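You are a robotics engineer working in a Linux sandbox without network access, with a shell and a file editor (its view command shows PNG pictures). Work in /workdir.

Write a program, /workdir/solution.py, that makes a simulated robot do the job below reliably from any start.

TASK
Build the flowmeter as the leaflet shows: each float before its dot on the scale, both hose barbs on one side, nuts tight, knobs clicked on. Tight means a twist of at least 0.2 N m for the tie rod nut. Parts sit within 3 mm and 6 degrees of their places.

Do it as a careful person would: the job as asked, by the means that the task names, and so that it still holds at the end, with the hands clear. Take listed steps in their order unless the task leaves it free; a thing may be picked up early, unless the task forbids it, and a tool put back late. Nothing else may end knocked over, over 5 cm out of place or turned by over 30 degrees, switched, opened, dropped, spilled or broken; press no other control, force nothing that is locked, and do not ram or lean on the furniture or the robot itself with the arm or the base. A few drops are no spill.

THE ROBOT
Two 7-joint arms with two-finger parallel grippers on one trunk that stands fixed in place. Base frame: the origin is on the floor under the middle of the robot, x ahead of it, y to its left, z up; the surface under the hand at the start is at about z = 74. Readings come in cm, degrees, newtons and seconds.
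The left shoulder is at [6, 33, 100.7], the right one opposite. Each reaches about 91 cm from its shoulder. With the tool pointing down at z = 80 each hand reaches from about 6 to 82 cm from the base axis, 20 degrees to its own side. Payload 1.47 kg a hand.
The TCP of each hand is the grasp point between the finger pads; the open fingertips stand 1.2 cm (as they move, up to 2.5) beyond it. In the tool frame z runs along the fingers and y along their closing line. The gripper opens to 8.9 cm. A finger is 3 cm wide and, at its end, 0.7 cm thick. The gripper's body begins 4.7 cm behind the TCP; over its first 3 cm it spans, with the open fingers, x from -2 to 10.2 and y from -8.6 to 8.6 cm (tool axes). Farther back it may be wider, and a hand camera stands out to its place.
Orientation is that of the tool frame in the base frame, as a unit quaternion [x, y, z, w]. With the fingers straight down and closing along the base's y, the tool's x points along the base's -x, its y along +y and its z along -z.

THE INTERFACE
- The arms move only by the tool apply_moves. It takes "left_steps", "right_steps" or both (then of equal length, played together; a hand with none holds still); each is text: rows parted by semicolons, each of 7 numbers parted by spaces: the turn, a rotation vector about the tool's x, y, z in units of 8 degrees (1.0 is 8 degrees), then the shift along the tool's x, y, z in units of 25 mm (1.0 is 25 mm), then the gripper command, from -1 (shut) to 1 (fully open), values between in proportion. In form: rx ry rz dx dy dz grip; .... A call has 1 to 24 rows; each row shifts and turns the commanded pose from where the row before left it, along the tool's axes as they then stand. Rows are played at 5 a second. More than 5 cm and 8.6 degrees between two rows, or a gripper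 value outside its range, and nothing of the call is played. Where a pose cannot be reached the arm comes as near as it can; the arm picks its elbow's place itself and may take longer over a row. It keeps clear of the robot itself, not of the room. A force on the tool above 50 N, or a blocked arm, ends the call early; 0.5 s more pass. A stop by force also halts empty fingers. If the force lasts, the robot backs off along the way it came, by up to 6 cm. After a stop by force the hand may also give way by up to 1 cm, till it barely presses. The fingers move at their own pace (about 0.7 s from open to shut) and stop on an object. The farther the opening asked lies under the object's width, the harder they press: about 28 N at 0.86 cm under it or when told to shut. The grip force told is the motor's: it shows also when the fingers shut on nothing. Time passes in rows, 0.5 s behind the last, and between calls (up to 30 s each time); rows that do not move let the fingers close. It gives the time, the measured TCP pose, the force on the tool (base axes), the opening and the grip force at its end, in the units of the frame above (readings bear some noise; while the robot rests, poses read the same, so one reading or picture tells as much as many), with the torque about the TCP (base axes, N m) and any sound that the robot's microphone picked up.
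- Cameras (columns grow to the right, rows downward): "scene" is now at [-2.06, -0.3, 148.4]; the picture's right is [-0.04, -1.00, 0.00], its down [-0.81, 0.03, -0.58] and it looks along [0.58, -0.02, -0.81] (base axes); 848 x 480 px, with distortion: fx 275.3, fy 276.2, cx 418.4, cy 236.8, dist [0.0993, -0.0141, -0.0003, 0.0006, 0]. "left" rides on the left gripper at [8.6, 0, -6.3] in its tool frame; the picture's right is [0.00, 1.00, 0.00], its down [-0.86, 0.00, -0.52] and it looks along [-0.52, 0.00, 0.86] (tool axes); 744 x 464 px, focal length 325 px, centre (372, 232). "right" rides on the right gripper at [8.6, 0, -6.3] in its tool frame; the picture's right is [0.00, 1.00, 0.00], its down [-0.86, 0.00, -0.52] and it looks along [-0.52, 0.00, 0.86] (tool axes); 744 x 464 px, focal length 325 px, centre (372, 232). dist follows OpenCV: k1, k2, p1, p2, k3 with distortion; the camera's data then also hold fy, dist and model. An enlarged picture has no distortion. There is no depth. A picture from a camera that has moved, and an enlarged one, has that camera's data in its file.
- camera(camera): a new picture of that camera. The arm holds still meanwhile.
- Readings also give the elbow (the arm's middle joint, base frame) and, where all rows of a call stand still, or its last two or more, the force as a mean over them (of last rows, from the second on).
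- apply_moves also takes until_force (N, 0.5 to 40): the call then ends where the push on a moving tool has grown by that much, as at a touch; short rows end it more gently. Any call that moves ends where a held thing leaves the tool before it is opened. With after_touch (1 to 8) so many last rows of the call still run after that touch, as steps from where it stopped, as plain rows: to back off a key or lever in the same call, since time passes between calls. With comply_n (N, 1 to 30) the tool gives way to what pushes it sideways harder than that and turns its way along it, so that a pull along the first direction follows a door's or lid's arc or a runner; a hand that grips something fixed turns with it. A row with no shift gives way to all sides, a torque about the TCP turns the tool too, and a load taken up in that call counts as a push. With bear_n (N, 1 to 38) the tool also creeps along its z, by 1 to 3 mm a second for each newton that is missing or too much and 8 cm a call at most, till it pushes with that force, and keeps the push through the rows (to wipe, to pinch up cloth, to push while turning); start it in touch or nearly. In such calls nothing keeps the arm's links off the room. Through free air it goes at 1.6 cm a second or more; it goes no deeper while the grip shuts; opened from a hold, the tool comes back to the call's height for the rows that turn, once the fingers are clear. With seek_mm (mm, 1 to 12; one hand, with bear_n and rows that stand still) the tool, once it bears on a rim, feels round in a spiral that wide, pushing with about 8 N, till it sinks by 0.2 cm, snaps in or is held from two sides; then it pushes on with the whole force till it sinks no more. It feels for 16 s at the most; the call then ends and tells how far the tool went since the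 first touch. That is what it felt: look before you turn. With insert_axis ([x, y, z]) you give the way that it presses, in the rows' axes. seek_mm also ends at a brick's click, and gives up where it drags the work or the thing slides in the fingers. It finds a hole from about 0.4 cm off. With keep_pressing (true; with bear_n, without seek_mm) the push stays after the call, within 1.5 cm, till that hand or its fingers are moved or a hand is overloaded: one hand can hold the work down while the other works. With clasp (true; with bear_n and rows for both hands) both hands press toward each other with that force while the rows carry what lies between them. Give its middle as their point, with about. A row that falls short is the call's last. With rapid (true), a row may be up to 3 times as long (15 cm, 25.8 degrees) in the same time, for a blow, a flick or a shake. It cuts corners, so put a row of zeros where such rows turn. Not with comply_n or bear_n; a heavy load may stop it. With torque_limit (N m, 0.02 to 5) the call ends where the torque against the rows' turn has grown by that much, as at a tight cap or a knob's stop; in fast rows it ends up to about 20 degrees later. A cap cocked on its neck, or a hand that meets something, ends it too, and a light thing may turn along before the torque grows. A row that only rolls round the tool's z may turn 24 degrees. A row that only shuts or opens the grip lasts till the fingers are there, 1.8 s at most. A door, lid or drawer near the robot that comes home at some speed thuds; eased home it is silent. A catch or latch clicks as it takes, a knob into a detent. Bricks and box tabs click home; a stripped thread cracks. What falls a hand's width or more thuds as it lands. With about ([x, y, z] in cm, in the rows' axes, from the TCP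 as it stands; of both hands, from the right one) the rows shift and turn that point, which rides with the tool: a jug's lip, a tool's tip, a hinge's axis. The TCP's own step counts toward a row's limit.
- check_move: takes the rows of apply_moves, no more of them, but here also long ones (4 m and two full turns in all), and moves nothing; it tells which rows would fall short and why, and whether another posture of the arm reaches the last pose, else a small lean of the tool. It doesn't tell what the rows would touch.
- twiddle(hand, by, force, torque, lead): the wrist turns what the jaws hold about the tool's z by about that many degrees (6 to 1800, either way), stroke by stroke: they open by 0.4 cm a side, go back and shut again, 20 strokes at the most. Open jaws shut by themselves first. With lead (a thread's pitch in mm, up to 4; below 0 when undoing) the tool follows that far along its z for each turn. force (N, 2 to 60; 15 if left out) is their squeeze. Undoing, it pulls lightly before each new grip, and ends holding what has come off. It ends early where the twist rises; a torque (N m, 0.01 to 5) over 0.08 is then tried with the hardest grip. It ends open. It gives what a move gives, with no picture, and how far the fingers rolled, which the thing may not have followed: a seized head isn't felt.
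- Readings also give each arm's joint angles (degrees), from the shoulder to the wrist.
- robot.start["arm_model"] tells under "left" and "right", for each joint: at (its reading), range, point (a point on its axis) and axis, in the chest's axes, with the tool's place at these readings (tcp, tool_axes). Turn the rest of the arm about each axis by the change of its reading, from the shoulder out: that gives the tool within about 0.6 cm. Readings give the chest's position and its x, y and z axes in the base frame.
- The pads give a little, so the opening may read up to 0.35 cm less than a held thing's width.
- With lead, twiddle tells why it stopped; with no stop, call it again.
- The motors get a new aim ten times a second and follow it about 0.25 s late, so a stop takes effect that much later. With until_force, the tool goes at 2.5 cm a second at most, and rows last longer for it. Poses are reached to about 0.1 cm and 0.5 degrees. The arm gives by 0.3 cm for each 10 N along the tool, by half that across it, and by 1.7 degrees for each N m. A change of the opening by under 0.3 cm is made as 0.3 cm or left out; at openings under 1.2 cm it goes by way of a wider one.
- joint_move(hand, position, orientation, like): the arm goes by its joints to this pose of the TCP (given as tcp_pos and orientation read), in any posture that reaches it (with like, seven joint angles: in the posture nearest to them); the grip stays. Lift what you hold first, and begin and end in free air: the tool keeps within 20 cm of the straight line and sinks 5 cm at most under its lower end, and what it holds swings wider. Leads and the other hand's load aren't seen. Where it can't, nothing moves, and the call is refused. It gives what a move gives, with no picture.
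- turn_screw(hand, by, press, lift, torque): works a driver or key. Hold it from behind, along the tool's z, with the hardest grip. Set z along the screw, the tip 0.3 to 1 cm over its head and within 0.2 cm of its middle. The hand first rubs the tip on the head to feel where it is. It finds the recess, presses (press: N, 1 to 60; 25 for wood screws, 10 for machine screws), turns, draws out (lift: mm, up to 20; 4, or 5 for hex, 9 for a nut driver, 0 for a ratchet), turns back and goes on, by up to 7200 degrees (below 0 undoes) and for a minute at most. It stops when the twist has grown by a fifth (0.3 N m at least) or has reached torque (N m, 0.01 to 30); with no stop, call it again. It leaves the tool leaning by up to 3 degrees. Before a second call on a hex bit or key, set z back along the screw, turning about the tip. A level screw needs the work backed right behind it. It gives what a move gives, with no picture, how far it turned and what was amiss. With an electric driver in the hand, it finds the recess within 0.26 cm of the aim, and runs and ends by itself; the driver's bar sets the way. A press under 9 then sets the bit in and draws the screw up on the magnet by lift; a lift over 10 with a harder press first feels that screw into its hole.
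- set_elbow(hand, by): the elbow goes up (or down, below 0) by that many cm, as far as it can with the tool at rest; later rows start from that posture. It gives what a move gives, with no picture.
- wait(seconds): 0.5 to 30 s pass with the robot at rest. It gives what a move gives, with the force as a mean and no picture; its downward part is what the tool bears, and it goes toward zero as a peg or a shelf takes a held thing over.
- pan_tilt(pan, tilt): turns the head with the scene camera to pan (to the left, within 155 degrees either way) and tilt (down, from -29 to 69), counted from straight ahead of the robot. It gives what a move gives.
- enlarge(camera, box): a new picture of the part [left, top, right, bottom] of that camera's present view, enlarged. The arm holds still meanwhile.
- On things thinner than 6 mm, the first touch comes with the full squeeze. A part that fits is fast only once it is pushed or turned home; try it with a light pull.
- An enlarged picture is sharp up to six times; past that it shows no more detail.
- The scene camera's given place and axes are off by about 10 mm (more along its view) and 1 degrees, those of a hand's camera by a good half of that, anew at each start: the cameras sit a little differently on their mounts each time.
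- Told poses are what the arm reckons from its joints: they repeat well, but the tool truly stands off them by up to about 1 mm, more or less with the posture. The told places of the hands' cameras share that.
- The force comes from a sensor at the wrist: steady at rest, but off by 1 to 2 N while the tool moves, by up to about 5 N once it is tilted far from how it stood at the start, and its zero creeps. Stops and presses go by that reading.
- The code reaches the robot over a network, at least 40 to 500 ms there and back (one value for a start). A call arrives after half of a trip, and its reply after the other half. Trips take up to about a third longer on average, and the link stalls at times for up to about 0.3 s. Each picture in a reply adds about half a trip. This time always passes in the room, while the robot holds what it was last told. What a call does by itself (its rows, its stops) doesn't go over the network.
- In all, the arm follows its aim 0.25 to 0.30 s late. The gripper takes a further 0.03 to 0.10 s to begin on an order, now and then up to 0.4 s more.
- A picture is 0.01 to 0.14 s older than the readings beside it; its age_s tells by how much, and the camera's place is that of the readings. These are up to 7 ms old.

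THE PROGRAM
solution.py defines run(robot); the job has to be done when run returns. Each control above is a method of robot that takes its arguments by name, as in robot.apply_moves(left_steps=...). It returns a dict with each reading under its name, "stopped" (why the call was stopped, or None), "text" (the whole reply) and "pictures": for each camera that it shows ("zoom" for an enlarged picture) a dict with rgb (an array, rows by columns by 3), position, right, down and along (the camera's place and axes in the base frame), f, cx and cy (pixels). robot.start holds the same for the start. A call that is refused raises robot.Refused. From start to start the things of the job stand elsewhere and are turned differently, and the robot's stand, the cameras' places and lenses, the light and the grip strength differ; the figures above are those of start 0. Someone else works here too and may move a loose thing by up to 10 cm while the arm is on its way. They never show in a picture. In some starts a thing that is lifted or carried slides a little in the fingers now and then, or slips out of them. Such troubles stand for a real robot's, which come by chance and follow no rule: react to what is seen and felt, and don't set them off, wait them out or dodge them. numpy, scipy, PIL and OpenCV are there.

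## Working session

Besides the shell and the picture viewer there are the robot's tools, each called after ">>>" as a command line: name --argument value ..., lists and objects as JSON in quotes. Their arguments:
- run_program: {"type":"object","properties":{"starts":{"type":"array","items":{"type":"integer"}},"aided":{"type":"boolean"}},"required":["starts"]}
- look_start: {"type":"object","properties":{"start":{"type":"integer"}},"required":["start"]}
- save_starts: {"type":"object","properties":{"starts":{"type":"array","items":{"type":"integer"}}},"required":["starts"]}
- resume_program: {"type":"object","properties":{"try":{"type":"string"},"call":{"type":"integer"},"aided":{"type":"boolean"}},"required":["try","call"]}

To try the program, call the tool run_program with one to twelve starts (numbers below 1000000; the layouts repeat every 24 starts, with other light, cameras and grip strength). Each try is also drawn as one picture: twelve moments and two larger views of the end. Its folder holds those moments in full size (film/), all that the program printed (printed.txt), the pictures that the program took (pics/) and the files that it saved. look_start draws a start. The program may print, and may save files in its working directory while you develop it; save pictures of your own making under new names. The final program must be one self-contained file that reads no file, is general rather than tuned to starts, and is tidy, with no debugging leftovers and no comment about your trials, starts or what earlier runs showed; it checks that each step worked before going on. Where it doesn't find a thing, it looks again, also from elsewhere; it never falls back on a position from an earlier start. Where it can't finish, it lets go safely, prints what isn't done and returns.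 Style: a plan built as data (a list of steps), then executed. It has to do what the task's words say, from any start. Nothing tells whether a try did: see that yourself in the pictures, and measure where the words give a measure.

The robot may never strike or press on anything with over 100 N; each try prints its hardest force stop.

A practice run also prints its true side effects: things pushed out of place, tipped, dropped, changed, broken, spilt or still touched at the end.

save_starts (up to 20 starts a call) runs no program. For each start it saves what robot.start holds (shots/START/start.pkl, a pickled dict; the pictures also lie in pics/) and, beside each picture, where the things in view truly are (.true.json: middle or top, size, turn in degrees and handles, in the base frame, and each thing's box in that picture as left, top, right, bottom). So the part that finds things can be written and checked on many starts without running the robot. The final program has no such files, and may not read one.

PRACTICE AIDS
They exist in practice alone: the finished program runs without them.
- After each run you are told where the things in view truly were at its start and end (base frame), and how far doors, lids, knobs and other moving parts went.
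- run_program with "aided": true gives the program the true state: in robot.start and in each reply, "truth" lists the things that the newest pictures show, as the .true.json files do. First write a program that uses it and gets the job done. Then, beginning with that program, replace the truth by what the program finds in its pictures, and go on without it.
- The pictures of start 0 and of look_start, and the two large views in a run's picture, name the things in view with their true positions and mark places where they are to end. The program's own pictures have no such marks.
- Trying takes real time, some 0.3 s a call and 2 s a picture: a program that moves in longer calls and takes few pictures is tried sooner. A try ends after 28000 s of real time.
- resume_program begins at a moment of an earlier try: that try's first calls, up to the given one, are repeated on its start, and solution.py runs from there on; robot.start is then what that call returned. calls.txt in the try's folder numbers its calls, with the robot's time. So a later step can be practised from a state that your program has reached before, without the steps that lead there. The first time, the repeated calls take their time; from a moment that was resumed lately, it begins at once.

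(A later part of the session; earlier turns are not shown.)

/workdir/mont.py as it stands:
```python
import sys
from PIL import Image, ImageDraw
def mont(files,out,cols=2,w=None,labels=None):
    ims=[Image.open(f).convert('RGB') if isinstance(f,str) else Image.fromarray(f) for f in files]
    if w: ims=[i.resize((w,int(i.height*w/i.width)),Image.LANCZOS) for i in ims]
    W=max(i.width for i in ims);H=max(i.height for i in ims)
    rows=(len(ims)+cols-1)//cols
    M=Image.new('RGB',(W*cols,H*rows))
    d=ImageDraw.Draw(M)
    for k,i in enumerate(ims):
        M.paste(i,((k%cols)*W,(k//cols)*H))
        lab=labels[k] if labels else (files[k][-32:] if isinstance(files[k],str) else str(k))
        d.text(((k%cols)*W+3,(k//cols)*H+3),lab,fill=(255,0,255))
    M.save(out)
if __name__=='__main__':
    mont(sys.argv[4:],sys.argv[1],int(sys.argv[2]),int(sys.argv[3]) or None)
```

```bash
cd /workdir && sed -n 1,330p src/09*
```

```text
# ---------------------------------------------------------------- taking, placing and fastening

SEARCH = ((0, 0), (0.12, 0), (-0.12, 0), (0, 0.12), (0, -0.12), (0.24, 0), (-0.24, 0))
NUT_PITCH_MM, NUT_TORQUE_NM = 1.25, 0.3
PLATE_TILT = 4.5
KNOB_PRESS = 34.0


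class Handler(Cell):
    """Takes things up and puts them down. Whatever goes wrong raises Setback."""

    def fetch(self, things, *planners):
        """Takes one of the things after a close look, by the first planner that finds a transfer. Gives that."""
        def choose(things):
            for planner in planners:
                if transfers := list(filter(None, map(planner, things))):
                    return min(transfers, key=lambda transfer: transfer.cost)
            raise Setback(f"there is no way to move the {kind.name}")

        kind = things[0].kind
        transfer = choose(things)
        for _ in range(4):
            arm, looked_from, self.watch = transfer.arm, transfer.pick, transfer.thing.middle
            self.planner.shunned.append(transfer.pick)
            self.travel(arm, shift(z=LOOK_HEIGHT) @ transfer.pick, kind.opening)
            thing = self.inspect(arm, transfer.thing)
            self.planner.shunned.pop()
            if thing.kind is not kind:
                raise Setback(f"what seemed a {kind.name} is a {thing.kind.name}")
            transfer = choose([thing])
            log("plan", transfer)  # DEV
            distance, angle = apart(looked_from, transfer.pick)
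            if transfer.arm is arm and distance < 2.5 and angle < 17:
                self.grasp(transfer)
                return transfer
        raise Setback(f"no hold on the {kind.name} is settled on")

    def close_on(self, arm, pose, kind):
        """Comes straight down to a pose and shuts the fingers on a thing of that kind."""
        self.planner.shunned.append(pose)
        opening = arm.opening
        arm.follow([shift(z=arm.perch - pose[2, 3] - 1) @ pose], step=1.5)
        if arm.feel(pose, 6, 0.4):
            raise Setback(f"the fingers met something on their way down to the {kind.name}")
        arm.settle(pose, fingertip(kind.width) * Z)
        arm.grip(0.0)
        log("grip", kind.name, arm.width, arm.read("gripper_force"), arm.read("force"))  # DEV
        if not arm.holds(kind):
            arm.grip(opening)
            raise Setback(f"the fingers did not close on the {kind.name}")

    def grasp(self, transfer):
        arm, kind = transfer.arm, transfer.thing.kind
        if self.planner.space(transfer.thing).at_work(transfer.pick, kind.opening) < 0.4:
            arm.grip(kind.release)
        self.close_on(arm, transfer.pick, kind)
        origin = (inverse(arm.pose) @ transfer.pick @ transfer.hold)[:3, 3] * (1, 0, 1)
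        arm.load, arm.tries = Thing(kind, frame(origin, transfer.hold[:3, :3])), 0
        self.bench.things.remove(transfer.thing)
        stopped = arm.feel(shift(z=LOOK_HEIGHT) @ arm.aim, 15, 0.5)
        self.check_load(arm)
        if stopped:
            self.let_go(arm).on = transfer.thing.on
            raise Setback(f"the {kind.name} does not come away")

    def check_load(self, arm):
        if not arm.holds(arm.load.kind):
            raise Setback(f"the {arm.load.kind.name} has slipped out of the fingers")

    def measure_hold(self, arm, views):
        """Finds how the load sits in the fingers, where it may have slid down. A rubber cup is squashed there."""
        kind, rigid = arm.load.kind, arm.pose @ arm.load.pose
        squash = np.diag([1, (arm.width + 0.03) / (2 * CUP.shape.high[1]), 1, 1]) if kind is CUP else np.eye(4)
        views = [view.behind(placed(thing for thing in self.bench.things if thing.kind is BASE or thing.seat))
                 for view in views]
        pivot = frame(carry(arm.pose, (fingertip(kind.width) - 0.7) * Z), rigid[:3, :3])

        def search(sunk, along, up, angle, tries):
            found = fit(views, kind.shape, shift(z=-sunk) @ rigid @ squash, (along, 0, up, 0, angle, 0),
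                        (0, 0.05, 0, 0.7, 0, 0.3 * (not kind.round)), pivot, tries)
            log("hold", kind.name, found, inverse(rigid @ squash) @ found.pose)  # DEV
            return found

        best = prefer(search(0, 0.3, 0.3, 4, 3), search(0.5, 0.6, 1.0, 8, 6), 0.03)
        if best.support < 0.65:
            best = prefer(best, search(0, 1.0, 1.2, 20, 6), 0.03)
        if best.support < 0.35:
            raise Setback(f"the {kind.name} does not show in the fingers")
        arm.load.pose = inverse(arm.pose) @ best.pose @ inverse(squash)

    def find_mouth(self, base, seat, view):
        """Where the mouth of the cup or tube at a seat is."""
        taker = next(thing for thing in self.bench.riders(base)
                     if thing.kind is seat.into and thing.seat and thing.seat.place[0] == seat.place[0])
        found = fit([view.behind(self.neighbours(taker))], taker.kind.shape, taker.pose, (0.3, 0.3, 0, 0, 0, 0))
        log("mouth", taker.kind.name, found, inverse(taker.pose) @ found.pose)  # DEV
        if found.support < 0.35:
            raise Setback(f"the {taker.kind.name} does not show in its place")
        return carry(found.pose, taker.kind.shape.high[2] * Z)

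    def take_aim(self, arm, goal, target):
        """Holds the load just above its target and measures both. Gives the target as corrected."""
        kind, across = arm.load.kind, target[:3, 1]
        aside = 4.0 * (kind is BLOCK and goal.seat is not None)
        sideways = aside * across * np.sign(across @ (arm.chain.shoulder - target[:3, 3]))
        self.travel(arm, frame(sideways + goal.hover * Z) @ target @ inverse(arm.load.pose))
        self.check_load(arm)
        near_end = 0 if kind.round else (kind.shape.high[0] - 1) * np.sign(arm.load.pose[0, 0])
        views = [arm.look(), arm.look(carry(arm.pose @ arm.load.pose, near_end * X) - sideways / 2, 7 + aside)]
        if kind not in PLATES:
            self.measure_hold(arm, views)
        if goal.seat:
            base, views = self.bench.one(BASE), [view.behind(arm.held()) for view in views]
            on_base = inverse(base.pose) @ target
            self.refit(base, views)
            target = base.pose @ on_base
            if goal.seat.into in (CUP, TUBE):
                target[:2, 3] = self.find_mouth(base, goal.seat, views[1])[:2]
        return target

    def square_up(self, arm, ledge):
        """Touches a plate down on a level ledge. That squares it in the fingers and tells how low it hangs."""
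        tool = ledge @ inverse(arm.load.pose)
        arm.settle(shift(z=1.5) @ tool, arm.load.pose[:3, 3])
        if not arm.feel(shift(z=-1.0) @ tool, 5, 0.12):
            raise Setback(f"the {arm.load.kind.name} does not touch the base where it should")
        held = arm.pose @ arm.load.pose
        log("  square", held[:3, 3] - ledge[:3, 3], arm.read("force"))  # DEV
        arm.load.pose = inverse(arm.pose) @ shift(z=ledge[2, 3] - held[2, 3]) @ held
        arm.rise(0.6)

    def lead_in(self, arm, goal, target):
        """Dips a plate's corner into its slot, draws it to the slot's end and levels the plate. Tells if it did."""
        mouth = target @ shift(z=goal.entry)
        self.square_up(arm, mouth @ shift(y=0.55 * np.sign(goal.seat.place[1])))
        end = np.sign(carry(inverse(arm.load.pose), fingertip(0) * Z)[0])
        corner = shift(end * arm.load.kind.shape.high[0])
        from_corner = inverse(arm.load.pose @ corner)

        def tilted(inside, height):
            return mouth @ shift(-end * inside, 0, height) @ corner @ turn(Y, end * PLATE_TILT) @ from_corner

        arm.settle(tilted(0.5, 0.4), inverse(from_corner)[:3, 3])
        if arm.feel(shift(z=-0.9) @ arm.aim, 3, 0.12):
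            log("  lead-in stopped", (inverse(mouth @ corner) @ arm.pose @ inverse(from_corner))[:3, 3])  # DEV
            return False
        arm.feel(frame(0.8 * end * mouth[:3, 0]) @ arm.aim, 2, 0.12)
        log("  lead-in", (inverse(mouth @ corner) @ arm.pose @ inverse(from_corner))[:3, 3], end, arm.read("force"), arm.read("moment"))  # DEV
        return not arm.feel(arm.aim @ inverse(from_corner) @ turn(Y, -end * PLATE_TILT) @ from_corner, 4, 0.15)

    def insert(self, arm, goal, target):
        """Feels the load down to the target, giving way where it wedges. Tells whether it got there."""
        tool = target @ inverse(arm.load.pose)
        if np.linalg.norm((tool - arm.aim)[:2, 3]) > 0.6:
            arm.follow([shift(z=goal.hover) @ tool], step=1.5)
        at_rest = arm.read("force")
        if arm.load.kind not in PLATES or not goal.seat:
            arm.settle(shift(z=goal.entry + 0.45) @ tool, arm.load.pose[:3, 3])
        elif not self.lead_in(arm, goal, target):
            return False
        tip = arm.load.pose[:3, 3]
        height = carry(arm.pose, tip)[2] - target[2, 3]
        for _ in range(4):
            arm.feel(shift(z=-height - 0.3 * goal.firm) @ arm.aim, goal.push, 0.12)
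            self.check_load(arm)
            height, push = carry(arm.pose, tip)[2] - target[2, 3], (arm.read("force") - at_rest) * (1, 1, 0)
            log("  felt", carry(arm.pose, tip) - target[:3, 3], arm.read("force") - at_rest)  # DEV
            if height < goal.slack or height > goal.entry - 0.3 or np.linalg.norm(push) < 1:
                break
            arm.play([frame(0.07 * unit(push)) @ arm.aim])
        return height < goal.slack

    def deliver(self, arm, goal):
        """Lowers the load into its place at a goal, and keeps hold of it. Gives the pose that it was aimed at."""
        place = self.planner.placing(arm, goal)
        if place is None:
            raise Setback(f"there is no way to bring the {arm.load.kind.name} to its place")
        self.planner.shunned.append(place)
        target, self.watch = place @ arm.load.pose, place[:3, 3]
        for along, across in SEARCH:
            target = self.take_aim(arm, goal, target)
            if self.insert(arm, goal, frame(along * np.cross(place[:3, 1], Z) + across * place[:3, 1]) @ target):
                return target
            arm.back_off()
        raise Setback(f"the {arm.load.kind.name} does not go in")

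    def let_go(self, arm):
        """Opens the fingers and lifts them clear. Gives the thing as it is thought to stand."""
        thing = Thing(arm.load.kind, arm.pose @ arm.load.pose)
        arm.load = None
        self.bench.things.append(thing)
        arm.grip(thing.kind.release)
        arm.rise(3.0)
        return thing

    def set_down(self, arm, halt):
        self.deliver(arm, halt)
        thing = self.let_go(arm)
        thing.pose = shift(z=TABLE - carry(thing.pose, thing.kind.shape.cloud)[:, 2].min()) @ thing.pose

    def put_away(self, arm):
        """Sets the load down on a free spot, the way up that it is held."""
        held = Thing(arm.load.kind, arm.pose @ arm.load.pose)
        upright = frame(rotation=arm.load.pose[:3, :3])
        for halt in self.planner.halts(held, stance_of(FINGERS_DOWN @ upright), [arm]):
            if self.planner.placing(arm, halt) is not None:
                return self.set_down(arm, halt)
        raise Setback(f"there is no room to put down the {held.kind.name}")

    def recover(self):
        """Gets the hands clear after a setback, and looks for whatever has gone missing."""
        for arm in self.arms:
            if arm.load and not arm.holds(arm.load.kind):
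                arm.load, self.watch = None, arm.pose[:3, 3]
            arm.back_off()
        self.survey(self.stocked, self.watch)
        for arm in self.carriers():
            if arm.tries != 1 and arm.load.kind not in PLATES:
                self.put_away(arm)

    def give_up(self):
        """Frees the hands and parks them, as far as that can be done."""
        for arm in self.arms:
            with suppress(Setback):
                arm.back_off()
                if arm.load and arm.holds(arm.load.kind):
                    self.put_away(arm)
            with suppress(Setback):
                if arm.load:
                    arm.feel(shift(z=TABLE - arm.aim[2, 3]) @ arm.aim, 3, 0.4)
                    self.let_go(arm)
                self.park(arm)


class Builder(Handler):
    """The skills that the plan's steps name. Each one checks its work and raises Setback if it has failed."""

    def look_round(self):
        """Calibrates the hands' cameras and finds the things of the job."""
        views = [arm.calibrate() for arm in self.arms if arm.mount is MOUNT]
        self.survey(self.stocked, views=views)
        self.need(BASE)

    def draw_near(self):
        """Draws the base within easy reach by its tie rods, first moving aside whatever is in the way."""
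        for _ in range(14):
            base, = self.need(BASE)
            course = self.planner.course(base)
            if course is None:
                break
            if course.in_the_way:
                clearing = partial(self.planner.clearing, toward=base.middle, keep_out=course.ground)
                transfer = self.fetch(course.in_the_way[:1], clearing)
                self.set_down(transfer.arm, transfer.goal)
            else:
                self.tow(base, course)

    def tow(self, base, course):
        arm, rod, on_base, self.watch = course.arm, course.rod * X, inverse(base.pose) @ course.grip, base.middle
        log("tow", course.rod, course.bearing, course.length, arm.side, lean_of(course.grip))  # DEV
        self.travel(arm, shift(z=ROD_LOOK_HEIGHT) @ course.grip, ROD.opening)
        self.refit(base, [arm.look()])
        self.close_on(arm, base.pose @ on_base, ROD)
        start = arm.pose
        way = carry(base.pose @ tow(course.rod, course.bearing, course.length), rod) - carry(base.pose, rod)
        try:
            stopped = arm.feel(frame(way) @ arm.aim, 25, 0.45)
        finally:
            self.bench.move(base, base.pose @ tow(course.rod, course.bearing, apart(start, arm.pose)[0]))
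            arm.grip(ROD.release)
        arm.back_off()
        self.refit(base, [arm.look()], (0.8, 0.8, 0, 0, 0, 20), base.pose @ frame(rod))
        if stopped:
            raise Setback("the base met something on its way")

    def place(self, seat):
        """Puts a part into its seat, fetching it unless a hand still holds it. Gives the arm and the part's aim."""
        for _ in range(5):
            base, = self.need(BASE)
            goal = seat_goal(seat, base.pose)
            for arm in self.carriers():
                arm.tries += 1
                return arm, self.deliver(arm, goal)
            things = self.need(seat.kind)
            transfer = self.fetch([thing for thing in things if thing.on is base] or things,
                                  partial(self.planner.transfer, goal=goal), partial(self.planner.detour, goal=goal))
            if transfer.goal is not goal:
                self.set_down(transfer.arm, transfer.goal)
        raise Setback(f"the {seat.kind.name} does not come to stand as it should")

    def book(self, thing, seat):
        """Notes a part as built in."""
        base = self.bench.one(BASE)
        spin = heading_of(base.pose[:3, :3].T @ thing.pose[:3, 0]) if thing.kind.round else 0
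        thing.pose, thing.on, thing.seat = base.pose @ flat(*seat.place, spin), base, seat

    def sight_part(self, arm, thing):
        """Looks for a part at its seat. Tells whether it is in it, and gives its pose if it shows elsewhere nearby."""
        kind, seated = thing.kind, thing.pose
        middle = carry(seated, (kind.shape.middle if kind in FLOATS else kind.shape.high)[2] * Z)
        view = arm.look(middle, 7) if kind.round else arm.look()
        if kind in FLOATS:
            share = (view.lookup(view.picture.classify(1.5), carry(seated, kind.shape.cloud)) == kind.colour).mean()
            log("float", share)  # DEV
            return share > 0.2, None
        view, yaw = view.behind(self.neighbours(thing)), 0.5 * (not kind.round)
        best = fit([view], kind.shape, seated, (0.15, 0.15, 0.15, 0, 0, 0), (0, 0, 0, 1.5, 1.5, yaw), seated)
        log("verify", kind.name, best, inverse(seated) @ best.pose)  # DEV
        if best.support < 0.7:
            best = prefer(best, fit([view], kind.shape, seated @ shift(z=0.7), (0.6, 0.6, 0.8, 6, 6, 0),
                                    (0, 0, 0, 0, 0, yaw), seated, 5), 0.15)
            log("wide", kind.name, best, inverse(seated) @ best.pose)  # DEV
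        if best.support < 0.55:
            return False, None
        distance, angle = apart(seated, best.pose)
        return distance < 0.35 and angle < 5, best.pose

    def confirm(self, seat):
        """Checks that a part sits in its seat, from other sides too if need be. If not, it counts as loose again."""
        (base,), thing, found = self.need(BASE), self.bench.occupant(seat), None
        arm = min(self.arms, key=lambda arm: np.linalg.norm(arm.pose[:3, 3] - thing.middle))
        top = (*seat.place[:2], max(seat.mouth, seat.place[2] + thing.kind.shape.high[2]))
        for look in range(3):
            if look or thing.kind in PLATES:
                facing = base.pose[:3, 1] if thing.kind in PLATES else None
                self.planner.shunned.append(self.planner.lookout(arm, carry(base.pose, top), facing))
                self.travel(arm, self.planner.shunned[-1])
                self.refit(base, [arm.look()])
```

```bash
cd /workdir && sed -n '331,$p' src/09*; cat src/10*; cat dev/hooks.py; cat build.py
```

```text
            sits, pose = self.sight_part(arm, thing)
            if sits:
                return
            found = found if pose is None else pose
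        if found is not None:
            thing.pose, thing.seat = found, None
            raise Setback(f"the {thing.kind.name} does not sit right")
        self.bench.things.remove(thing)
        if self.survey(partial(self.accounted_for, thing.kind), base.middle, limit=4):
            raise Setback(f"the {thing.kind.name} has fallen off")
        print(f"The {thing.kind.name} was felt to go in, but it does not show clearly.")
        self.bench.things.append(thing)
        self.book(thing, seat)

    def install(self, seat):
        arm, _ = self.place(seat)
        self.book(self.let_go(arm), seat)

    def drop_float(self, seat):
        """Installs the float that has the colour of the scale's dot behind that tube."""
        if not self.survey(lambda: bool(self.bench.dots), self.need(SCALE)[0].middle):
            raise Setback("the dots on the scale cannot be read")
        self.install(replace(seat, kind=self.bench.dots[seat.place[0]]))

    def screw_on(self, seat):
        """Starts a nut on its rod, centres the hand on the rod, and turns until the twist has risen."""
        arm, target = self.place(seat)
        nut, arm.load, stopped = arm.load, None, None
        log("nut hold", nut.pose)  # DEV
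        for angle in (240, 1440, 1440, 1440, 1440, 1440):
            stopped = self.link.call("twiddle", hand=arm.side, by=angle, force=20, torque=NUT_TORQUE_NM,
                                     lead=NUT_PITCH_MM)["stopped"]
            arm.aim, arm.opening = arm.pose, arm.width
            log("twiddle", extra(self.link.readings), (arm.pose @ nut.pose - target)[:3, 3], arm.pose[:2, 3] - target[:2, 3])  # DEV
            if stopped or (arm.pose @ nut.pose)[2, 3] < target[2, 3] - seat.drop - 0.5:
                break
            arm.follow([flat(*target[:2, 3], arm.aim[2, 3], heading_of(arm.aim[:3, 0])) @ turn(X, 180)])
        arm.load = nut
        thing = self.let_go(arm)
        thing.pose, thing.on = target, self.bench.one(BASE)
        if "twist" not in (stopped or ""):
            raise Setback("the nut has not become tight")
        self.book(thing, seat)

    def click_on(self, seat):
        """Sets a knob on its stem and presses it with the shut fingers until it is heard to snap on."""
        self.link.sounds = ""
        arm, target = self.place(seat)
        thing = self.let_go(arm)
        thing.on = self.bench.one(BASE)
        on_top = frame(carry(target, KNOB.shape.high[2] * Z), arm.aim[:3, :3]) @ shift(z=-fingertip(0))
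        arm.grip(0.0)
        arm.follow([shift(z=0.8) @ on_top], step=1.0)
        at_rest = arm.read("force")
        arm.feel(shift(z=-1.2) @ on_top, 6, 0.12)
        for _ in range(14):
            push = arm.read("force") - at_rest
            log("press", self.link.sounds, arm.pose[:3, 3] - on_top[:3, 3], push)  # DEV
            if self.link.clicked() or push[2] > KNOB_PRESS or arm.play([shift(*0.03 * push[:2], -0.3) @ arm.aim]):
                break
        arm.follow([shift(z=2.0) @ on_top], step=1.0)
        arm.grip(KNOB.release)
        if not self.link.clicked():
            raise Setback("the knob has not clicked on")
        self.book(thing, seat)

    def stand_back(self):
        for arm in self.arms:
            self.park(arm)


# ---------------------------------------------------------------- the plan

@dataclass
class Step:
    name: str
    skill: callable
    seat: Seat = None


ATTEMPTS = 6
PLAN = [
    Step("look round", Builder.look_round),
    Step("base within reach", Builder.draw_near),
    *(Step(f"seal cup {n}", Builder.install, Seat(CUP, (x, 0, FLOOR), DECK, DECK, drop=0.35, firm=False))
      for n, x in enumerate(COLUMNS, 1)),
    *(Step(f"flow tube {n}", Builder.install, Seat(TUBE, (x, 0, 2.6), 4.5, 4.5, into=CUP, lean=40))
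      for n, x in enumerate(COLUMNS, 1)),
    *(Step(f"float {n}", Builder.drop_float, Seat(None, (x, 0, 5.2), 13.1, 13.1, 0.85, TUBE, 7.3, firm=False, push=5))
      for n, x in enumerate(COLUMNS, 1)),
    *(Step(f"float stop {n}", Builder.install, Seat(STOP, (x, 0, 12.4), 13.1, 13.1, 0.45, TUBE))
      for n, x in enumerate(COLUMNS, 1)),
    Step("tube guard", Builder.install, Seat(GUARD, (0, -SLOT, FLOOR), DECK, DECK, lean=50, push=4)),
    Step("scale plate", Builder.install, Seat(SCALE, (0, SLOT, FLOOR), DECK, DECK, lean=50, push=4)),
    Step("valve block", Builder.install, Seat(BLOCK, (0, 0, SHOULDER), ROD_TOP, SHOULDER, lean=40, push=6)),
    *(Step(f"nut {n}", Builder.screw_on, Seat(NUT, (x, 0, 15.7), ROD_TOP, ROD_TOP, drop=0.7, lean=1, push=4))
      for n, x in enumerate(RODS, 1)),
    *(Step(f"knob {n}", Builder.click_on, Seat(KNOB, (x, 0, 16.15), 17.1, 16.5, into=BLOCK, drop=0.35, lean=1))
      for n, x in enumerate(COLUMNS, 1)),
    Step("stand back", Builder.stand_back),
]


def carry_out(builder, step):
    """Does a step, and begins it anew after each setback. Tells whether it is done."""
    builder.planner.shunned = []
    mark(builder, step)  # DEV
    for attempt in range(ATTEMPTS):
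        try:
            if attempt:
                builder.recover()
            if step.seat is None:
                step.skill(builder)
                return True
            if not builder.bench.occupant(step.seat):
                step.skill(builder, step.seat)
            builder.confirm(step.seat)
            return True
        except Setback as setback:
            print(f"{step.name}: {setback}")
    return False


def run(robot):
    builder = Builder(robot)
    steps = begin(builder, PLAN)  # DEV
    for number, step in enumerate(steps):
        if not carry_out(builder, step):
            builder.give_up()
            print("Not done:", ", ".join(step.name for step in PLAN[number:]))
            return
    print("The flowmeter is built.")


# DEV hooks
import pickle, base64, zlib, time, builtins, traceback
np.set_printoptions(precision=2, suppress=True, linewidth=200)
_B = [None]; _REC = []; _LOG = []; _LOGGING = [False]
def extra(reply):
    return [l[:120] for l in reply['text'].split('\n') if l and not l.startswith(('left', 'right', 'time_s', 'chest', 'head pan'))]
def _fmt(a):
    if isinstance(a, Fit): return 'sup %.2f/%d' % (a.support, a.tested)
    if isinstance(a, Transfer): return '%s %s cost %.1f lean %.0f/%.0f pick %s hdg %.0f/%.0f hold %s to %s' % (a.arm.side, a.thing.kind.name, a.cost, lean_of(a.pick), lean_of(a.place), a.pick[:3, 3], heading_of(a.pick[:3, 0]), heading_of(a.place[:3, 0]), a.hold[:3, 3], a.place[:3, 3])
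    if isinstance(a, np.ndarray) and a.shape == (4, 4): return '%s rot %s' % (a[:3, 3], rotation_vector(a).round(1))
    return str(a)
def _stamp():
    return '[%d %.0fs]' % (len(_REC), _B[0].link.readings['time_s']) if _B[0] else ''
def log(*a):
    line = ' '.join(['  ', _stamp(), *map(_fmt, a)])
    _LOG.append(line)
    if _LOGGING[0]: builtins.print(line)
def print(*a, **k):
    if _B[0]:
        _LOG.append('!! ' + _stamp() + ' ' + ' '.join(map(str, a))); a = (_stamp(), *a)
    builtins.print(*a, **k)
_KINDS = {k.name: k for k in SMALL + LARGE + [TUBE, SCALE, GUARD]}
def _dump(b, full=True):
    T = b.bench.things; seats = [s.seat for s in PLAN]
    ix = lambda t: next((k for k, o in enumerate(T) if o is t), None)
    return dict(calls=len(_REC), things=[(t.kind.name, t.pose.copy(), ix(t.on), next((k for k, s in enumerate(seats) if s and s.place == t.seat.place), None) if t.seat else None, t.lost) for t in T],
                bare=np.packbits(b.bench.bare) if full else None, rim=b.bench.rim, dots={x: k.name for x, k in b.bench.dots.items()}, ahead=b.ahead,
                loads=[a.load and (a.load.kind.name, a.load.pose.copy()) for a in b.arms],
                arms=[dict(aim=a.aim, opening=a.opening, parked=a.parked, mount=a.mount, table=a.table, lens=a.lens) for a in b.arms])
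def _load(b, d):
    T = [Thing(_KINDS[n], p, None, None if s is None else PLAN[s].seat, l) for n, p, o, s, l in d['things']]
    for t, e in zip(T, d['things']): t.on = None if e[2] is None else T[e[2]]
    b.bench.things = T; b.bench.rim = d['rim']; b.bench.dots = {x: _KINDS[n] for x, n in d.get('dots', {}).items()}; b.ahead = d['ahead']; b.watch = None
    if d['bare'] is not None: b.bench.bare = np.unpackbits(d['bare'])[:len(GROUND)] > 0
    for a, e in zip(b.arms, d['arms']): a.__dict__.update(e)
_STATES = {}
def mark(b, step):
    _STATES[step.name] = _dump(b)
    _LOG.append('== %s  call %d  t %.0f cpu %.0f' % (step.name, len(_REC), b.link.readings['time_s'], time.process_time()))
_call = Link.call
def _rec_call(self, control, **kw):
    r = _call(self, control, **kw)
    e = {k: v for k, v in r.items() if k not in ('pictures', 'arm_model')}
    e['pictures'] = {c: {**{k: v for k, v in p.items() if k != 'rgb'}, 'sum': int(np.asarray(p['rgb'], np.int64).sum())} for c, p in r.get('pictures', {}).items()}
    _REC.append(dict(control=control, kw=kw, reply=e, aims=[a.aim for a in _B[0].arms], state=_dump(_B[0], False) if control in ('camera', 'enlarge') else None))
    x = [l for l in extra(r) if control in ('apply_moves', 'set_elbow', 'joint_move') and 'changed by as much' not in l]
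    if x: log('  robot:', x)
    return r
Link.call = _rec_call
def begin(b, plan):
    _B[0] = b
    if RESUME:
        d = pickle.loads(zlib.decompress(base64.b64decode(RESUME))); _load(b, d)
    names = [s.name for s in plan]
    return [s for s in plan[names.index(FIRST) if FIRST else 0:names.index(LAST) + 1 if LAST else None] if not any(s.name.startswith(k) for k in SKIP)]
_run = run
def run(robot):
    t = time.process_time()
    try:
        _run(robot)
    except Exception:
        print(traceback.format_exc()[-900:])
    finally:
        b = _B[0]; _STATES['end'] = _dump(b)
        print('END cpu %.0f' % (time.process_time() - t))
        start = {k: v for k, v in robot.start.items() if k != 'pictures'}
        open('log.txt', 'w').write('\n'.join(_LOG) + '\n')
        pickle.dump(dict(start=start, calls=_REC, states=_STATES, opts=(RESUME, FIRST, LAST, SKIP)), open('rec.pkl', 'wb'))
"""build.py [final] [first=STEP] [last=STEP] [skip=a,b] [from=RUNDIR]"""
import glob,sys,pickle,base64,zlib,re
o=dict(a.split('=') if '=' in a else (a,1) for a in sys.argv[1:])
s=''.join(open(f).read() for f in sorted(glob.glob('/workdir/src/[0-9]*.py')))
if 'final' in o:
    s=s.replace("    steps = begin(builder, PLAN)  # DEV\n","").replace("for step in steps:","for step in PLAN:").replace("enumerate(steps)","enumerate(PLAN)")
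    s=''.join(l for l in s.splitlines(True) if not l.rstrip().endswith('# DEV'))
else:
    res=None
    if 'from' in o:
        d=pickle.load(open(glob.glob('/workdir/runs/'+o['from']+'*/rec.pkl')[0],'rb'))['states'][o['first']]; res=base64.b64encode(zlib.compress(pickle.dumps(d))).decode(); print('resume at call',d['calls'])
    s+=open('/workdir/dev/hooks.py').read()+'RESUME, FIRST, LAST, SKIP = %r, %r, %r, %r\n'%(res,o.get('first'),o.get('last'),[k for k in o.get('skip','').split(',') if k])
open('/workdir/solution.py','w').write(s); compile(s,'s','exec'); print(len(s.splitlines()),'lines')
```

```bash
cd /workdir && sed -n 95,169p src/02*; cat dev/common.py; cat dev/fake.py; cat dev/t3.py; cat dev/ed.py; ls runs | tail -30; df -h /workdir | tail -1
```

```text
    width=3.2, opening=4.4, release=4.0, zone=(0.4, 2.4), offsets=(0.0, -2.0, 2.0), round=False)
DOTS = grid(COLUMNS, [-0.2], [9.55])
PLATES = SCALE, GUARD = plate("scale plate", False), plate("tube guard", True)
TUBE = Kind("flow tube", Shape(
    [cylinder(0.99, 0, 8.9), cylinder(1.0, 8.9, 10.5, edged=False, clear=True)],
    [Ring(1.0, shift(z=height)) for height in (2.0, 2.52, 10.0, 10.39)]),
    width=2.0, opening=4.0, release=2.8, zone=(8.0, 10.5))
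ROD = Kind("tie rod", Shape([cylinder(0.89, DECK, SHOULDER), cylinder(0.4, SHOULDER, ROD_TOP)]),
           width=1.79, opening=4.2, release=4.2, zone=(10.6, SHOULDER))
CUP = turned("seal cup", [(0.4, 0), (1.376, 0), (1.376, 2.3), (1.18, 2.3), (1.035, 2.16), (1.035, 0.4), (0.4, 0.4)],
             GREEN, width=1.9, opening=4.2, release=3.3, zone=(0.2, 2.3))
FLOATS = [turned(f"{name} float", [(0, 0), (0.38, 0), (0.6, 0.39), (0.6, 2.12), (0.5, 2.22), (0, 2.22)],
                 colour, width=1.2, opening=2.6, release=1.8, zone=(0.45, 2.1))
          for name, colour in (("blue", BLUE), ("red", RED), ("gold", GOLD))]
STOP = turned("float stop", [(0, 0), (0.52, 0), (0.68, 0.12), (0.68, 0.7), (1, 0.7), (1, 1.6), (0.8, 1.8), (0, 1.8)],
              WHITE, width=2.0, opening=3.6, release=2.8, zone=(0.7, 1.6))
NUT = turned("nut", [(0.476, 0), (0.85, 0), (0.85, 0.39), (1.27, 0.39), (1.27, 1.39), (0.476, 1.39)],
             GOLD, width=2.55, opening=4.1, release=3.4, zone=(0.39, 1.39))
KNOB = turned("knob", [(0.4, 0), (0.973, 0), (0.973, 1.53), (0.853, 1.69), (0, 1.69), (0, 1.1), (0.4, 1.1)],
              DARK, width=2.0, opening=3.6, release=2.8, zone=(0.2, 1.53))
SMALL = [CUP, *FLOATS, STOP, NUT, KNOB]

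PEGS = [shift(x, 6.5, 1.5) for x in (-6.5, 0, 6.5)]
RACK = Kind("rack", Shape(
    [Box((-9.5, 9.5), (-9.5, 9.5), (0, 1.5))] + [cylinder(0.65, 0, 2.4, peg, edged=False, clear=True) for peg in PEGS],
    [Ring(0.63, shift(x, y, 1.5)) for x in (-6.5, 0, 6.5) for y in (-7.0, -0.5)]),
    patches=((grid(spaced(-8.5, 8.5, 3), spaced(-8.5, 8.5, 3), [1.5]), GREY | DARK), (around(9.5, 9.5), TAN)),
    headings=(0, 90, 180, 270), holds=tuple((TUBE, peg) for peg in PEGS))
STAND = Kind("stand", Shape(
    [Box((-6, 6), (-4, 4), (0, 0.6))]
    + [Box((-6, 6), (side * inner, side * outer), (0.6, 2.4)) for side in (-1, 1)
       for inner, outer in ((1.6, 2.54), (3.08, 4))]),
    patches=((grid(spaced(-5, 5, 2.5), (-3.5, -1.5, 0.5), [2]), GREY | DARK),
             (grid((-4.8, -2, 2, 4.8), [2.6], (7.5, 9, 10.5)), WHITE | GREY), (around(6, 4), TAN)),
    tell=(np.vstack([DOTS + (x, 2.8, 0.6) for x in (-0.3, 0, 0.3)]), BLUE | RED | GOLD),
    holds=((GUARD, shift(0, -2.8, 0.6)), (SCALE, shift(0, 2.8, 0.6))))
BOARD = turn(X, 60)
LEAFLET = Kind("leaflet", Shape(
    [Box((-21.2, 21.2), (0, 30.4), (-0.3, 0), BOARD), Box((-21.2, 21.2), (15, 19.5), (0, 25), edged=False, clear=True),
     Box((-21.2, 21.2), (7, 15), (0, 11), edged=False, clear=True)],
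    [oblong((5.6, 19.5), (1.3, 7.85), BOARD)]),
    patches=((carry(BOARD, grid((-20.4, -10, 0, 10, 20.4), (0.6, 9, 18.5, 27.5), [0])), WHITE),
             (carry(BOARD, grid(spaced(6.5, 18.5, 3), (2, 7), [0])), GREY | DARK),
             (grid(spaced(-20, 20, 4), [-1.5], [0]), TAN), (grid((-23.5, 23.5), (1, 4, 7), [0]), TAN)))
LARGE = [LEAFLET, RACK, BASE, STAND, BLOCK]

FULL_OPENING = 8.87
BODY = Shape([Box((-2.7, 2.7), (-5.2, 5.2), (-9, -4.7)), Box((-3.7, 3.7), (-5.3, 5.3), (-18, -9)),
              cylinder(4.6, -30, -18), Box((-5.5, -3), (-1.7, 1.7), (-12, -8.3)),
              Box((3, 8.5), (-1, 1), (-12.3, -8)), Box((7.5, 11.1), (-1.4, 1.4), (-9.8, -6.3))])
FINGERS_DOWN = turn(Y, 180)
MOUNT = frame((8.6, 0, -6.3), np.column_stack([Y, unit((-0.856, 0, -0.517)), unit((-0.517, 0, 0.856))]))


def fingertip(opening):
    """How far the fingertips stand beyond the TCP."""
    return np.sqrt(5.41 ** 2 - (opening / 2 - 0.92) ** 2) - 2.89


@lru_cache(maxsize=64)
def fingers(opening):
    """The fingers and their links, marked where the hand's own camera sees sharp edges."""
    tip, half, solids, marks = fingertip(opening), opening / 2, [], []
    for side in (-1, 1):
        at = shift(0, side * half, tip)
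        solids += [Box((-x, x), (side * inner, side * outer), zs, at, edged=False) for x, inner, outer, zs in (
            (1.57, 0, 0.7, (-4.1, 0)), (0.85, 0.7, 1.35, (-4.1, -0.9)), (1.35, 0.2, 2.4, (-5.3, -3.9)),
            (1.35, 0.2, min(5.2 - 0.05 * opening, 8.6 - half), (-8.5 - tip, -5.1)))]
        marks += [Line(*[(x, side * y, z) for x, y, z in line], pose=at) for line in (
            ((1.574, 0.7, -0.5), (1.574, 0.7, -3.6)), ((1.454, 0.25, -0.143), (1.454, 0.6, -0.143)),
            ((1.457, 0, -0.7), (1.457, 0, -3.4)), ((-1.457, 0, -0.7), (-1.457, 0, -3.4)),
            ((1, 0, -0.17), (-1, 0, -0.17)))]
    return Shape(solids, marks)


import sys,pickle,glob,json,time,os
sys.path.insert(0,'/workdir')
from mont import mont
for f in sorted(glob.glob('/workdir/src/[0-9]*.py')):
    exec(compile(open(f).read(),f,'exec'))
exec(compile(open('/workdir/dev/hooks.py').read(),'/workdir/dev/hooks.py','exec')); RESUME=FIRST=LAST=None; SKIP=[]
np.set_printoptions(precision=3,suppress=True,linewidth=160)
def draw(view,items,col=(255,0,255),im=None):
    im=view.picture.rgb.copy() if im is None else im
    for shape,pose in items:
        _,px,n=view.outline(shape,pose,spacing=4)
        for u in px: cv2.circle(im,(int(round(u[0]*16)),int(round(u[1]*16))),10,col,-1,cv2.LINE_AA,4)
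    return im
PAL=np.zeros((256,3),np.uint8)
for c,v in ((TAN,(190,160,120)),(GREY,(120,120,130)),(DARK,(30,30,30)),(WHITE,(255,255,255)),(GREEN,(0,200,0)),(BLUE,(0,60,255)),(RED,(255,0,0)),(GOLD,(255,220,0))): PAL[c]=v
PAL[0]=(120,0,120)
def toolpose(st,h): return frame(st[h+'_tcp_pos'],Rotation.from_quat(st[h+'_orientation']).as_matrix())
def shot(n): return pickle.load(open(f'/workdir/shots/{n}/start.pkl','rb'))
def truth(n):
    t=json.load(open(f'/workdir/shots/{n}/pics/000_scene.true.json')); return t['things'] if isinstance(t,dict) else t
def geofit(items,G,x,sp,fixed=(),reaches=(8,6,4,3,3,2.5,2,2),gs=.15):
    """items(x) -> [(view, shapefn, pose)]"""
    keys=[k for k in G if k not in fixed]; nx=len(x); x=np.array(x,float)
    from scipy.spatial import cKDTree
    for reach in reaches:
        M=[]
        for v,sf,p in items(x):
            s=sf(G);eye=carry(inverse(p),v.eye); step=max(5/v.scale(carry(p,s.middle)),s.radius/100)
            pts,px,n=v.outline(s,p); off,cl=v.nearest_edges(px,n,reach)
            idx=cKDTree(s.edges(eye,step)[0]).query(pts)[1]
            M.append((eye,step,idx,n,(px*n).sum(1)+off,cl,pts))
        def res(x,g=None):
            return np.concatenate([(v.project(carry(p,pts if g is None else sf(g).edges(e,st)[0][idx]))*n).sum(1)-fo for (v,sf,p),(e,st,idx,n,fo,cl,pts) in zip(items(x),M)])
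        r=res(x); J=np.column_stack([(res(x+1e-4*e)-r)/1e-4 for e in np.eye(nx)]+[(res(x,{**G,k:G[k]+1e-7})-r)/1e-7 for k in keys]); cl=np.concatenate([m[5] for m in M]); d=np.zeros(J.shape[1])
        P=np.r_[np.array(sp,float)**-2,np.ones(len(keys))/gs**2]
        for _ in range(8):
            W=J.T*cl/(1+((r+J@d)/(.3*reach))**2)**2/4; d=-np.linalg.solve(W@J+np.diag(P),W@r+P*np.r_[x,np.zeros(len(keys))])
        x=x+d[:nx]; G={**G,**{k:G[k]+e for k,e in zip(keys,d[nx:])}}
    print({k:round(float(v),3) for k,v in G.items()},'med',np.median(abs(r)))
    return G,x
class Run:
    def __init__(s,pre):
        s.dir=sorted(glob.glob('/workdir/runs/'+pre+'*/rec.pkl'))[0][:-8]; s.r=pickle.load(open(s.dir+'/rec.pkl','rb')); s.calls=s.r['calls']; s.states=s.r['states']
        files=[f for f in sorted(glob.glob(s.dir+'/pics/*.png')) if not os.path.basename(f).startswith('000_')]
        s.files={}; k=0
        for i,c in enumerate(s.calls,1):
            if c['control'] in('camera','enlarge'): s.files[i]=files[k] if k<len(files) else None; k+=1
    def last(s,i,key):
        for c in s.calls[:i][::-1]:
            if key in c['reply']: return c['reply'][key]
        return s.r['start'][key]
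    def data(s,i):
        c=s.calls[i-1]; p=dict(list(c['reply']['pictures'].values())[0]); p['rgb']=cv2.imread(s.files[i])[...,::-1]
        if int(p['rgb'].astype(np.int64).sum())!=p['sum']: print('picture differs',i,s.files[i])
        return p
    def tool(s,i,side): return frame(s.last(i,side+'_tcp_pos'),Rotation.from_quat(s.last(i,side+'_orientation')).as_matrix())
    def view(s,i):
        side=s.calls[i-1]['kw']['camera']; a=s.states['end']['arms'][side=='right']; tool=s.tool(i,side)
        v=View(Picture(s.data(i),a['table']),tool@a['mount'],[(fingers(round(s.last(i,side+'_width'),2)),tool)]); v.tool=tool; return v
    def bench(s,name='end'):
        class B: pass
        b=B(); b.bench=Bench(); b.arms=[]; _load(b,s.states[name]); return b.bench
def save(name,ims,cols=2,w=744): mont([np.ascontiguousarray(i) for i in ims],f'/workdir/tmp/{name}.png',cols,w)
def state(R,i):
    class B: pass
    b=B(); b.bench=Bench(); b.arms=[]; s=R.calls[i-1]['state']; _load(b,s); b.loads=[l and Thing(_KINDS[l[0]],l[1]) for l in s['loads']]; return b
def over(R,i,j=None,crop=None):
    """picture of call i with the state known at picture call j"""
    v=R.view(i); b=state(R,j or i); side=R.calls[i-1]['kw']['camera']; im=draw(v,placed(b.bench.things),(0,255,255)); l=b.loads[side=='right']
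    if l: im=draw(v,[(l.kind.shape,v.tool@l.pose)],(255,0,255),im)
    return im
import re
class Still:
    def __init__(s,R,c,b):
        s.side=R.calls[c-1]['kw']['camera']; s.pose=R.tool(c,s.side); s.width=R.last(c,s.side+'_width'); s.load=b.loads[s.side=='right']
def holds(pre,kind=''):
    for d in sorted(glob.glob('/workdir/runs/'+pre+'*')):
        R=Run(os.path.basename(d)); seen=set()
        for m in re.finditer(r'\[(\d+) \d+s\] hold (.*?) sup',open(d+'/log.txt').read()):
            c=int(m[1])
            if c not in seen and re.search(kind,m[2]): seen.add(c); yield R,c
exec(open('/workdir/dev/common.py').read())
KINDS={k.name:k for k in SMALL+LARGE}
class FakeArm:
    def __init__(s,S,h):
        s.side=h; s.chain=Chain(S['arm_model'][h],frame(S['chest position'],np.array(S['chest axes']).T)); s.posture=np.array([0,10,0,100,0,80,0.]); s.aim=s.chain.forward(s.posture[None])[0][0]; s.parked=True; s.load=None
def layout(n):
    L,rim=pickle.load(open('/workdir/tmp/benches.pkl','rb'))[n]; B=Bench(); B.rim=rim; B.bare=B.inland(GROUND)>0
    for name,p in L:
        k=KINDS[name]; t=Thing(k,p)
        if k.colour and any(o.kind.colour and np.linalg.norm(o.middle-t.middle)<2 for o in B.things): continue
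        B.things+=[t]+[Thing(h,p@q,t) for h,q in k.holds]
    S=shot(n); return B,[FakeArm(S,h) for h in('left','right')]
def plot(B,arms,extra=(),title=''):
    s=4; im=np.full((100*s,150*s,3),255,np.uint8); P=lambda p:np.round(np.stack([(75-p[...,1])*s,(90-p[...,0])*s],-1)).astype(np.int32)
    for u in P(GROUND[B.inland(GROUND)>0]): cv2.circle(im,tuple(map(int,u)),2,(235,225,200),-1)
    for a in arms:
        for r in(62,66): cv2.circle(im,tuple(map(int,P(a.chain.shoulder))),r*s,(200,200,255),1)
        cv2.circle(im,tuple(map(int,P(a.chain.shoulder))),10*s,(100,100,100),1)
    for t in B.things:
        col=tuple(map(int,PAL[t.kind.colour])) if t.kind.colour not in(0,WHITE) else (120,120,120)
        for h in t.kind.shape.hulls: cv2.polylines(im,[cv2.convexHull(P(carry(t.pose,h)))],True,col,1,cv2.LINE_AA)
    for sh,p,col in extra:
        for h in sh.hulls: cv2.polylines(im,[cv2.convexHull(P(carry(p,h)))],True,col,1,cv2.LINE_AA)
    cv2.putText(im,title,(5,40),0,.7,(0,0,0),1); return im
exec(open('/workdir/dev/fake.py').read())
def drag(B,arms,P):
    base=B.one(BASE); out=[]
    for _ in range(14):
        r0=P.remoteness(base.pose); c=P.course(base)
        if not c: break
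        if c.in_the_way:
            th=c.in_the_way[0]; p=P.clearing(th,base.middle,c.ground)
            if not p: out.append('NOCLEAR '+th.kind.name); break
            th.pose=p.place@p.hold; out.append('clear %s'%th.kind.name.split()[-1]); continue
        B.move(base,base.pose@tow(c.rod,c.bearing,c.length)); out.append('tow %d %s%.0f (%.0f->%.0f)'%(c.length,c.arm.side[0],lean_of(c.grip),r0,P.remoteness(base.pose)))
    return out
nodrag='nodrag' in sys.argv; lim=0 if 'all' in sys.argv else 4
for n in [int(a) for a in sys.argv[1:] if a.isdigit()]:
    B,arms=layout(n); P=Planner(B,arms); base=B.one(BASE); t0=time.time(); out=[] if nodrag else drag(B,arms,P)
    for step in PLAN:
        s=step.seat
        if not s: continue
        if not s.kind: s=replace(s,kind=FLOATS[COLUMNS.index(s.place[0])])
        g=seat_goal(s,base.pose); c=B.loose(s.kind)
        if not c: out.append(s.kind.name[:4]+':missing'); B.things.append(Thing(s.kind,base.pose@shift(*s.place),base,s)); continue
        ps=[p for p in(P.transfer(t,g) for t in c) if p]; tag=''
        if ps: p=min(ps,key=lambda p:p.cost); th=p.thing
        else:
            th=c[0]; p=None
            for k in range(3):
                t=time.time(); d=P.detour(th,g)
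                if not d: break
                tag+='[%s %.0f/%.0f %.1f %.0fs]'%(d.arm.side[0],lean_of(d.pick),lean_of(d.place),d.cost,time.time()-t); th.pose=shift(z=-.7*(not d.goal.firm))@d.place@d.hold; p=P.transfer(th,g)
                if p: break
        rt=''
        if p:
            a=p.arm; a.aim=shift(z=LOOK_HEIGHT)@p.pick; a.posture=a.chain.solve(a.aim)[0][0]; a.load=Thing(s.kind,p.hold)
            try: r=plan_route(P.space(th),a,shift(z=g.hover)@p.place,s.kind.width)
            except Setback: rt='NOROUTE'
            a.load=None
        if not p or tag or rt or p.cost>lim: out.append(step.name.replace('float stop','stop')+':'+tag+('%s %.0f/%.0f %.1f %s'%(p.arm.side[0],lean_of(p.pick),lean_of(p.place),p.cost,rt) if p else 'FAIL'))
        th.pose=base.pose@shift(*s.place); th.on=base; th.seat=s
    print(n,'%.0fs'%(time.time()-t0),' | '.join(out),flush=True)
def sub(f,a,b,n=1):
    f='/workdir/src/'+[x for x in __import__('os').listdir('/workdir/src') if x.startswith(f)][0] if len(f)==2 else f
    s=open(f).read(); assert s.count(a)>=1,(f,a); assert n==0 or s.count(a)==1,('many',f,a); open(f,'w').write(s.replace(a,b))
005_start0
006_start0
007_start3
008_start3
009_start3
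010_start3
011_start3
012_start3
013_start1
013_start3
013_start5
013_start6
014_start0
014_start12
014_start17
014_start21
014_start8
014_start9
015_start24
015_start26
015_start28
015_start31
015_start32
015_start33
015_start36
015_start38
015_start40
015_start41
015_start45
015_start46
/dev/vda        252G  2.9G   79G   4% /
```

```bash
cd /workdir && cat dev/stats.py; cat dev/show.py; for d in runs/015*; do echo "== $d"; grep '^!!' $d/log.txt | cut -c1-150; done
```

```text
import sys,glob,re,numpy as np,collections
np.set_printoptions(precision=2,suppress=True,linewidth=200)
S=collections.defaultdict(list); num=lambda s:[float(x) for x in s.split()]
for pre in sys.argv[1:]:
  for f in sorted(glob.glob('/workdir/runs/'+pre+'*/log.txt')):
    kind=None; fresh=False
    for l in open(f):
        if m:=re.search(r'\] grip (.*?) ([\d.]+) ',l): kind=m[1].split()[-1]; fresh=True; nf=0; S['width',kind].append([float(m[2])])
        if m:=re.search(r'\] (hold|verify|mouth|inspect|refit) (.*?) sup ([\d.]+)/(\d+) \[(.*?)\] rot \[(.*?)\]',l):
            if m[1]=='hold':
                if not fresh: continue
                fresh=False
            S[m[1],m[2].split()[-1]].append([float(m[3])]+num(m[5])+num(m[6]))
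        if m:=re.search(r'\] examine (.*?) sup ([\d.]+)',l): S['examine',m[1].split()[-1]].append([float(m[2])])
        if m:=re.search(r'felt \[(.*?)\]',l):
            nf+=1
            if nf==1: S['felt',kind].append(num(m[1]))
for k in sorted(S):
    a=np.array(S[k]); 
    if k[0]=='felt': print(*k,len(a),'z',np.sort(a[:,2])[[0,len(a)//2]],np.sort(a[:,2])[-6:],'xy sd',a[:,:2].std(0))
    elif a.shape[1]==1: print(*k,len(a),np.sort(a[:,0])[[0,len(a)//2,-1]])
    else: print(*k,len(a),'sup',np.sort(a[:,0])[:3],np.median(a[:,0]).round(2),'med',np.median(a[:,1:],0),'mad',1.5*np.median(abs(a[:,1:]-np.median(a[:,1:],0)),0),'max',abs(a[:,1:]).max(0))
import sys,pickle,glob,numpy as np
np.set_printoptions(precision=2,suppress=True,linewidth=200)
from scipy.spatial.transform import Rotation
r=pickle.load(open(glob.glob('/workdir/runs/'+sys.argv[1]+'*/rec.pkl')[0],'rb')); side=sys.argv[2]; a,b=int(sys.argv[3]),int(sys.argv[4])
for i in range(a,b+1):
    c=r['calls'][i-1]; p=c['reply']; kw={k:(v if 'steps' not in k else '%d rows'%(v.count(';')+1)) for k,v in c['kw'].items()}
    aim=c['aims'][side=='right']
    if side+'_tcp_pos' not in p: print(i,c['control']); continue
    R=Rotation.from_quat(p[side+'_orientation']).as_matrix()
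    print(i,'%.1f'%p['time_s'],c['control'],kw,'pos',np.array(p[side+'_tcp_pos']),'err',np.array(p[side+'_tcp_pos'])-aim[:3,3],Rotation.from_matrix(R@aim[:3,:3].T).as_rotvec(degrees=True),'F',p[side+'_force'],p.get(side+'_mean force',''),'M',p[side+'_moment'],'w',p[side+'_width'],p[side+'_gripper_force'],p['stopped'] or '',[l for l in p['text'].split('\n') if l and not l.startswith(('left','right','time_s','chest','head pan'))] if len(sys.argv)>5 else '')
== runs/015_start24
!! [357 734s] valve block: the valve block does not go in
!! [415 834s] valve block: the valve block does not go in
!! [591 1449s] The flowmeter is built.
!! [591 1449s] END cpu 206
== runs/015_start26
!! [105 227s] seal cup 3: the seal cup has slipped out of the fingers
!! [366 739s] scale plate: the scale plate does not sit right
!! [372 754s] scale plate: the fingers met something on their way down to the scale plate
!! [378 766s] scale plate: the fingers met something on their way down to the scale plate
!! [390 798s] scale plate: the fingers met something on their way down to the scale plate
!! [396 811s] scale plate: the fingers met something on their way down to the scale plate
!! [416 854s] scale plate: the right hand did not arrive: stopped in row 1 (right hand): the held thing left the tool; the commanded pose is now the m
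!! [422 872s] Not done: scale plate, valve block, nut 1, nut 2, knob 1, knob 2, knob 3, stand back
!! [422 872s] END cpu 145
== runs/015_start28
!! [541 1308s] The flowmeter is built.
!! [541 1308s] END cpu 152
== runs/015_start31
!! [87 242s] seal cup 1: the left hand did not arrive: stopped in row 9 (left hand): the held thing left the tool; the commanded pose is now the measu
!! [113 314s] seal cup 1: the right hand did not arrive: it fell short
!! [115 319s] seal cup 1: the right hand did not arrive: it fell short
!! [133 365s] seal cup 1: the right hand did not arrive: it fell short
!! [135 371s] seal cup 1: the right hand did not arrive: it fell short
!! [172 453s] seal cup 1: the right hand did not arrive: it fell short
!! [182 478s] Not done: seal cup 1, seal cup 2, seal cup 3, flow tube 1, flow tube 2, flow tube 3, float 1, float 2, float 3, float stop 1, float stop
!! [182 478s] END cpu 95
== runs/015_start32
!! [367 841s] nut 2: the fingers did not close on the nut
!! [370 848s] nut 2: the nut is not where it was
!! [492 1199s] The flowmeter is built.
!! [492 1199s] END cpu 144
== runs/015_start33
!! [29 57s] base within reach: the right hand did not arrive: stopped in row 21 (right hand): the held thing left the tool; the commanded pose is now 
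!! [83 166s] seal cup 2: the right hand did not arrive: stopped in row 8 (right hand): the held thing left the tool; the commanded pose is now the mea
!! [133 282s] seal cup 3: no seal cup is to be found
!! [166 360s] seal cup 3: no seal cup is to be found
!! [200 440s] seal cup 3: no seal cup is to be found
!! [233 515s] seal cup 3: no seal cup is to be found
!! [265 593s] seal cup 3: no seal cup is to be found
!! [299 677s] seal cup 3: no seal cup is to be found
!! [300 686s] Not done: seal cup 3, flow tube 1, flow tube 2, flow tube 3, float 1, float 2, float 3, float stop 1, float stop 2, float stop 3, tube g
!! [300 686s] END cpu 200
== runs/015_start36
!! [536 1446s] The flowmeter is built.
!! [536 1446s] END cpu 156
== runs/015_start38
!! [228 518s] float 3: what seemed a gold float is a nut
!! [525 1446s] The flowmeter is built.
!! [525 1446s] END cpu 171
== runs/015_start40
!! [345 958s] knob 1: the knob is not where it was
!! [430 1106s] The flowmeter is built.
!! [430 1106s] END cpu 139
== runs/015_start41
!! [224 544s] float stop 3: the float stop is not where it was
!! [233 568s] float stop 3: the fingers did not close on the float stop
!! [236 576s] float stop 3: the float stop is not where it was
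!! [496 1478s] The flowmeter is built.
!! [496 1478s] END cpu 161
== runs/015_start45
!! [549 1494s] The flowmeter is built.
!! [549 1494s] END cpu 156
== runs/015_start46
!! [173 383s] float 1: the left hand did not arrive: stopped in row 11 (left hand): the held thing left the tool; the commanded pose is now the measur
!! [209 473s] float 1: no blue float is to be found
!! [249 572s] float 1: no blue float is to be found
!! [289 678s] float 1: no blue float is to be found
!! [327 783s] float 1: no blue float is to be found
!! [365 884s] float 1: no blue float is to be found
!! [367 893s] Not done: float 1, float 2, float 3, float stop 1, float stop 2, float stop 3, tube guard, scale plate, valve block, nut 1, nut 2, knob 
!! [367 893s] END cpu 203
```

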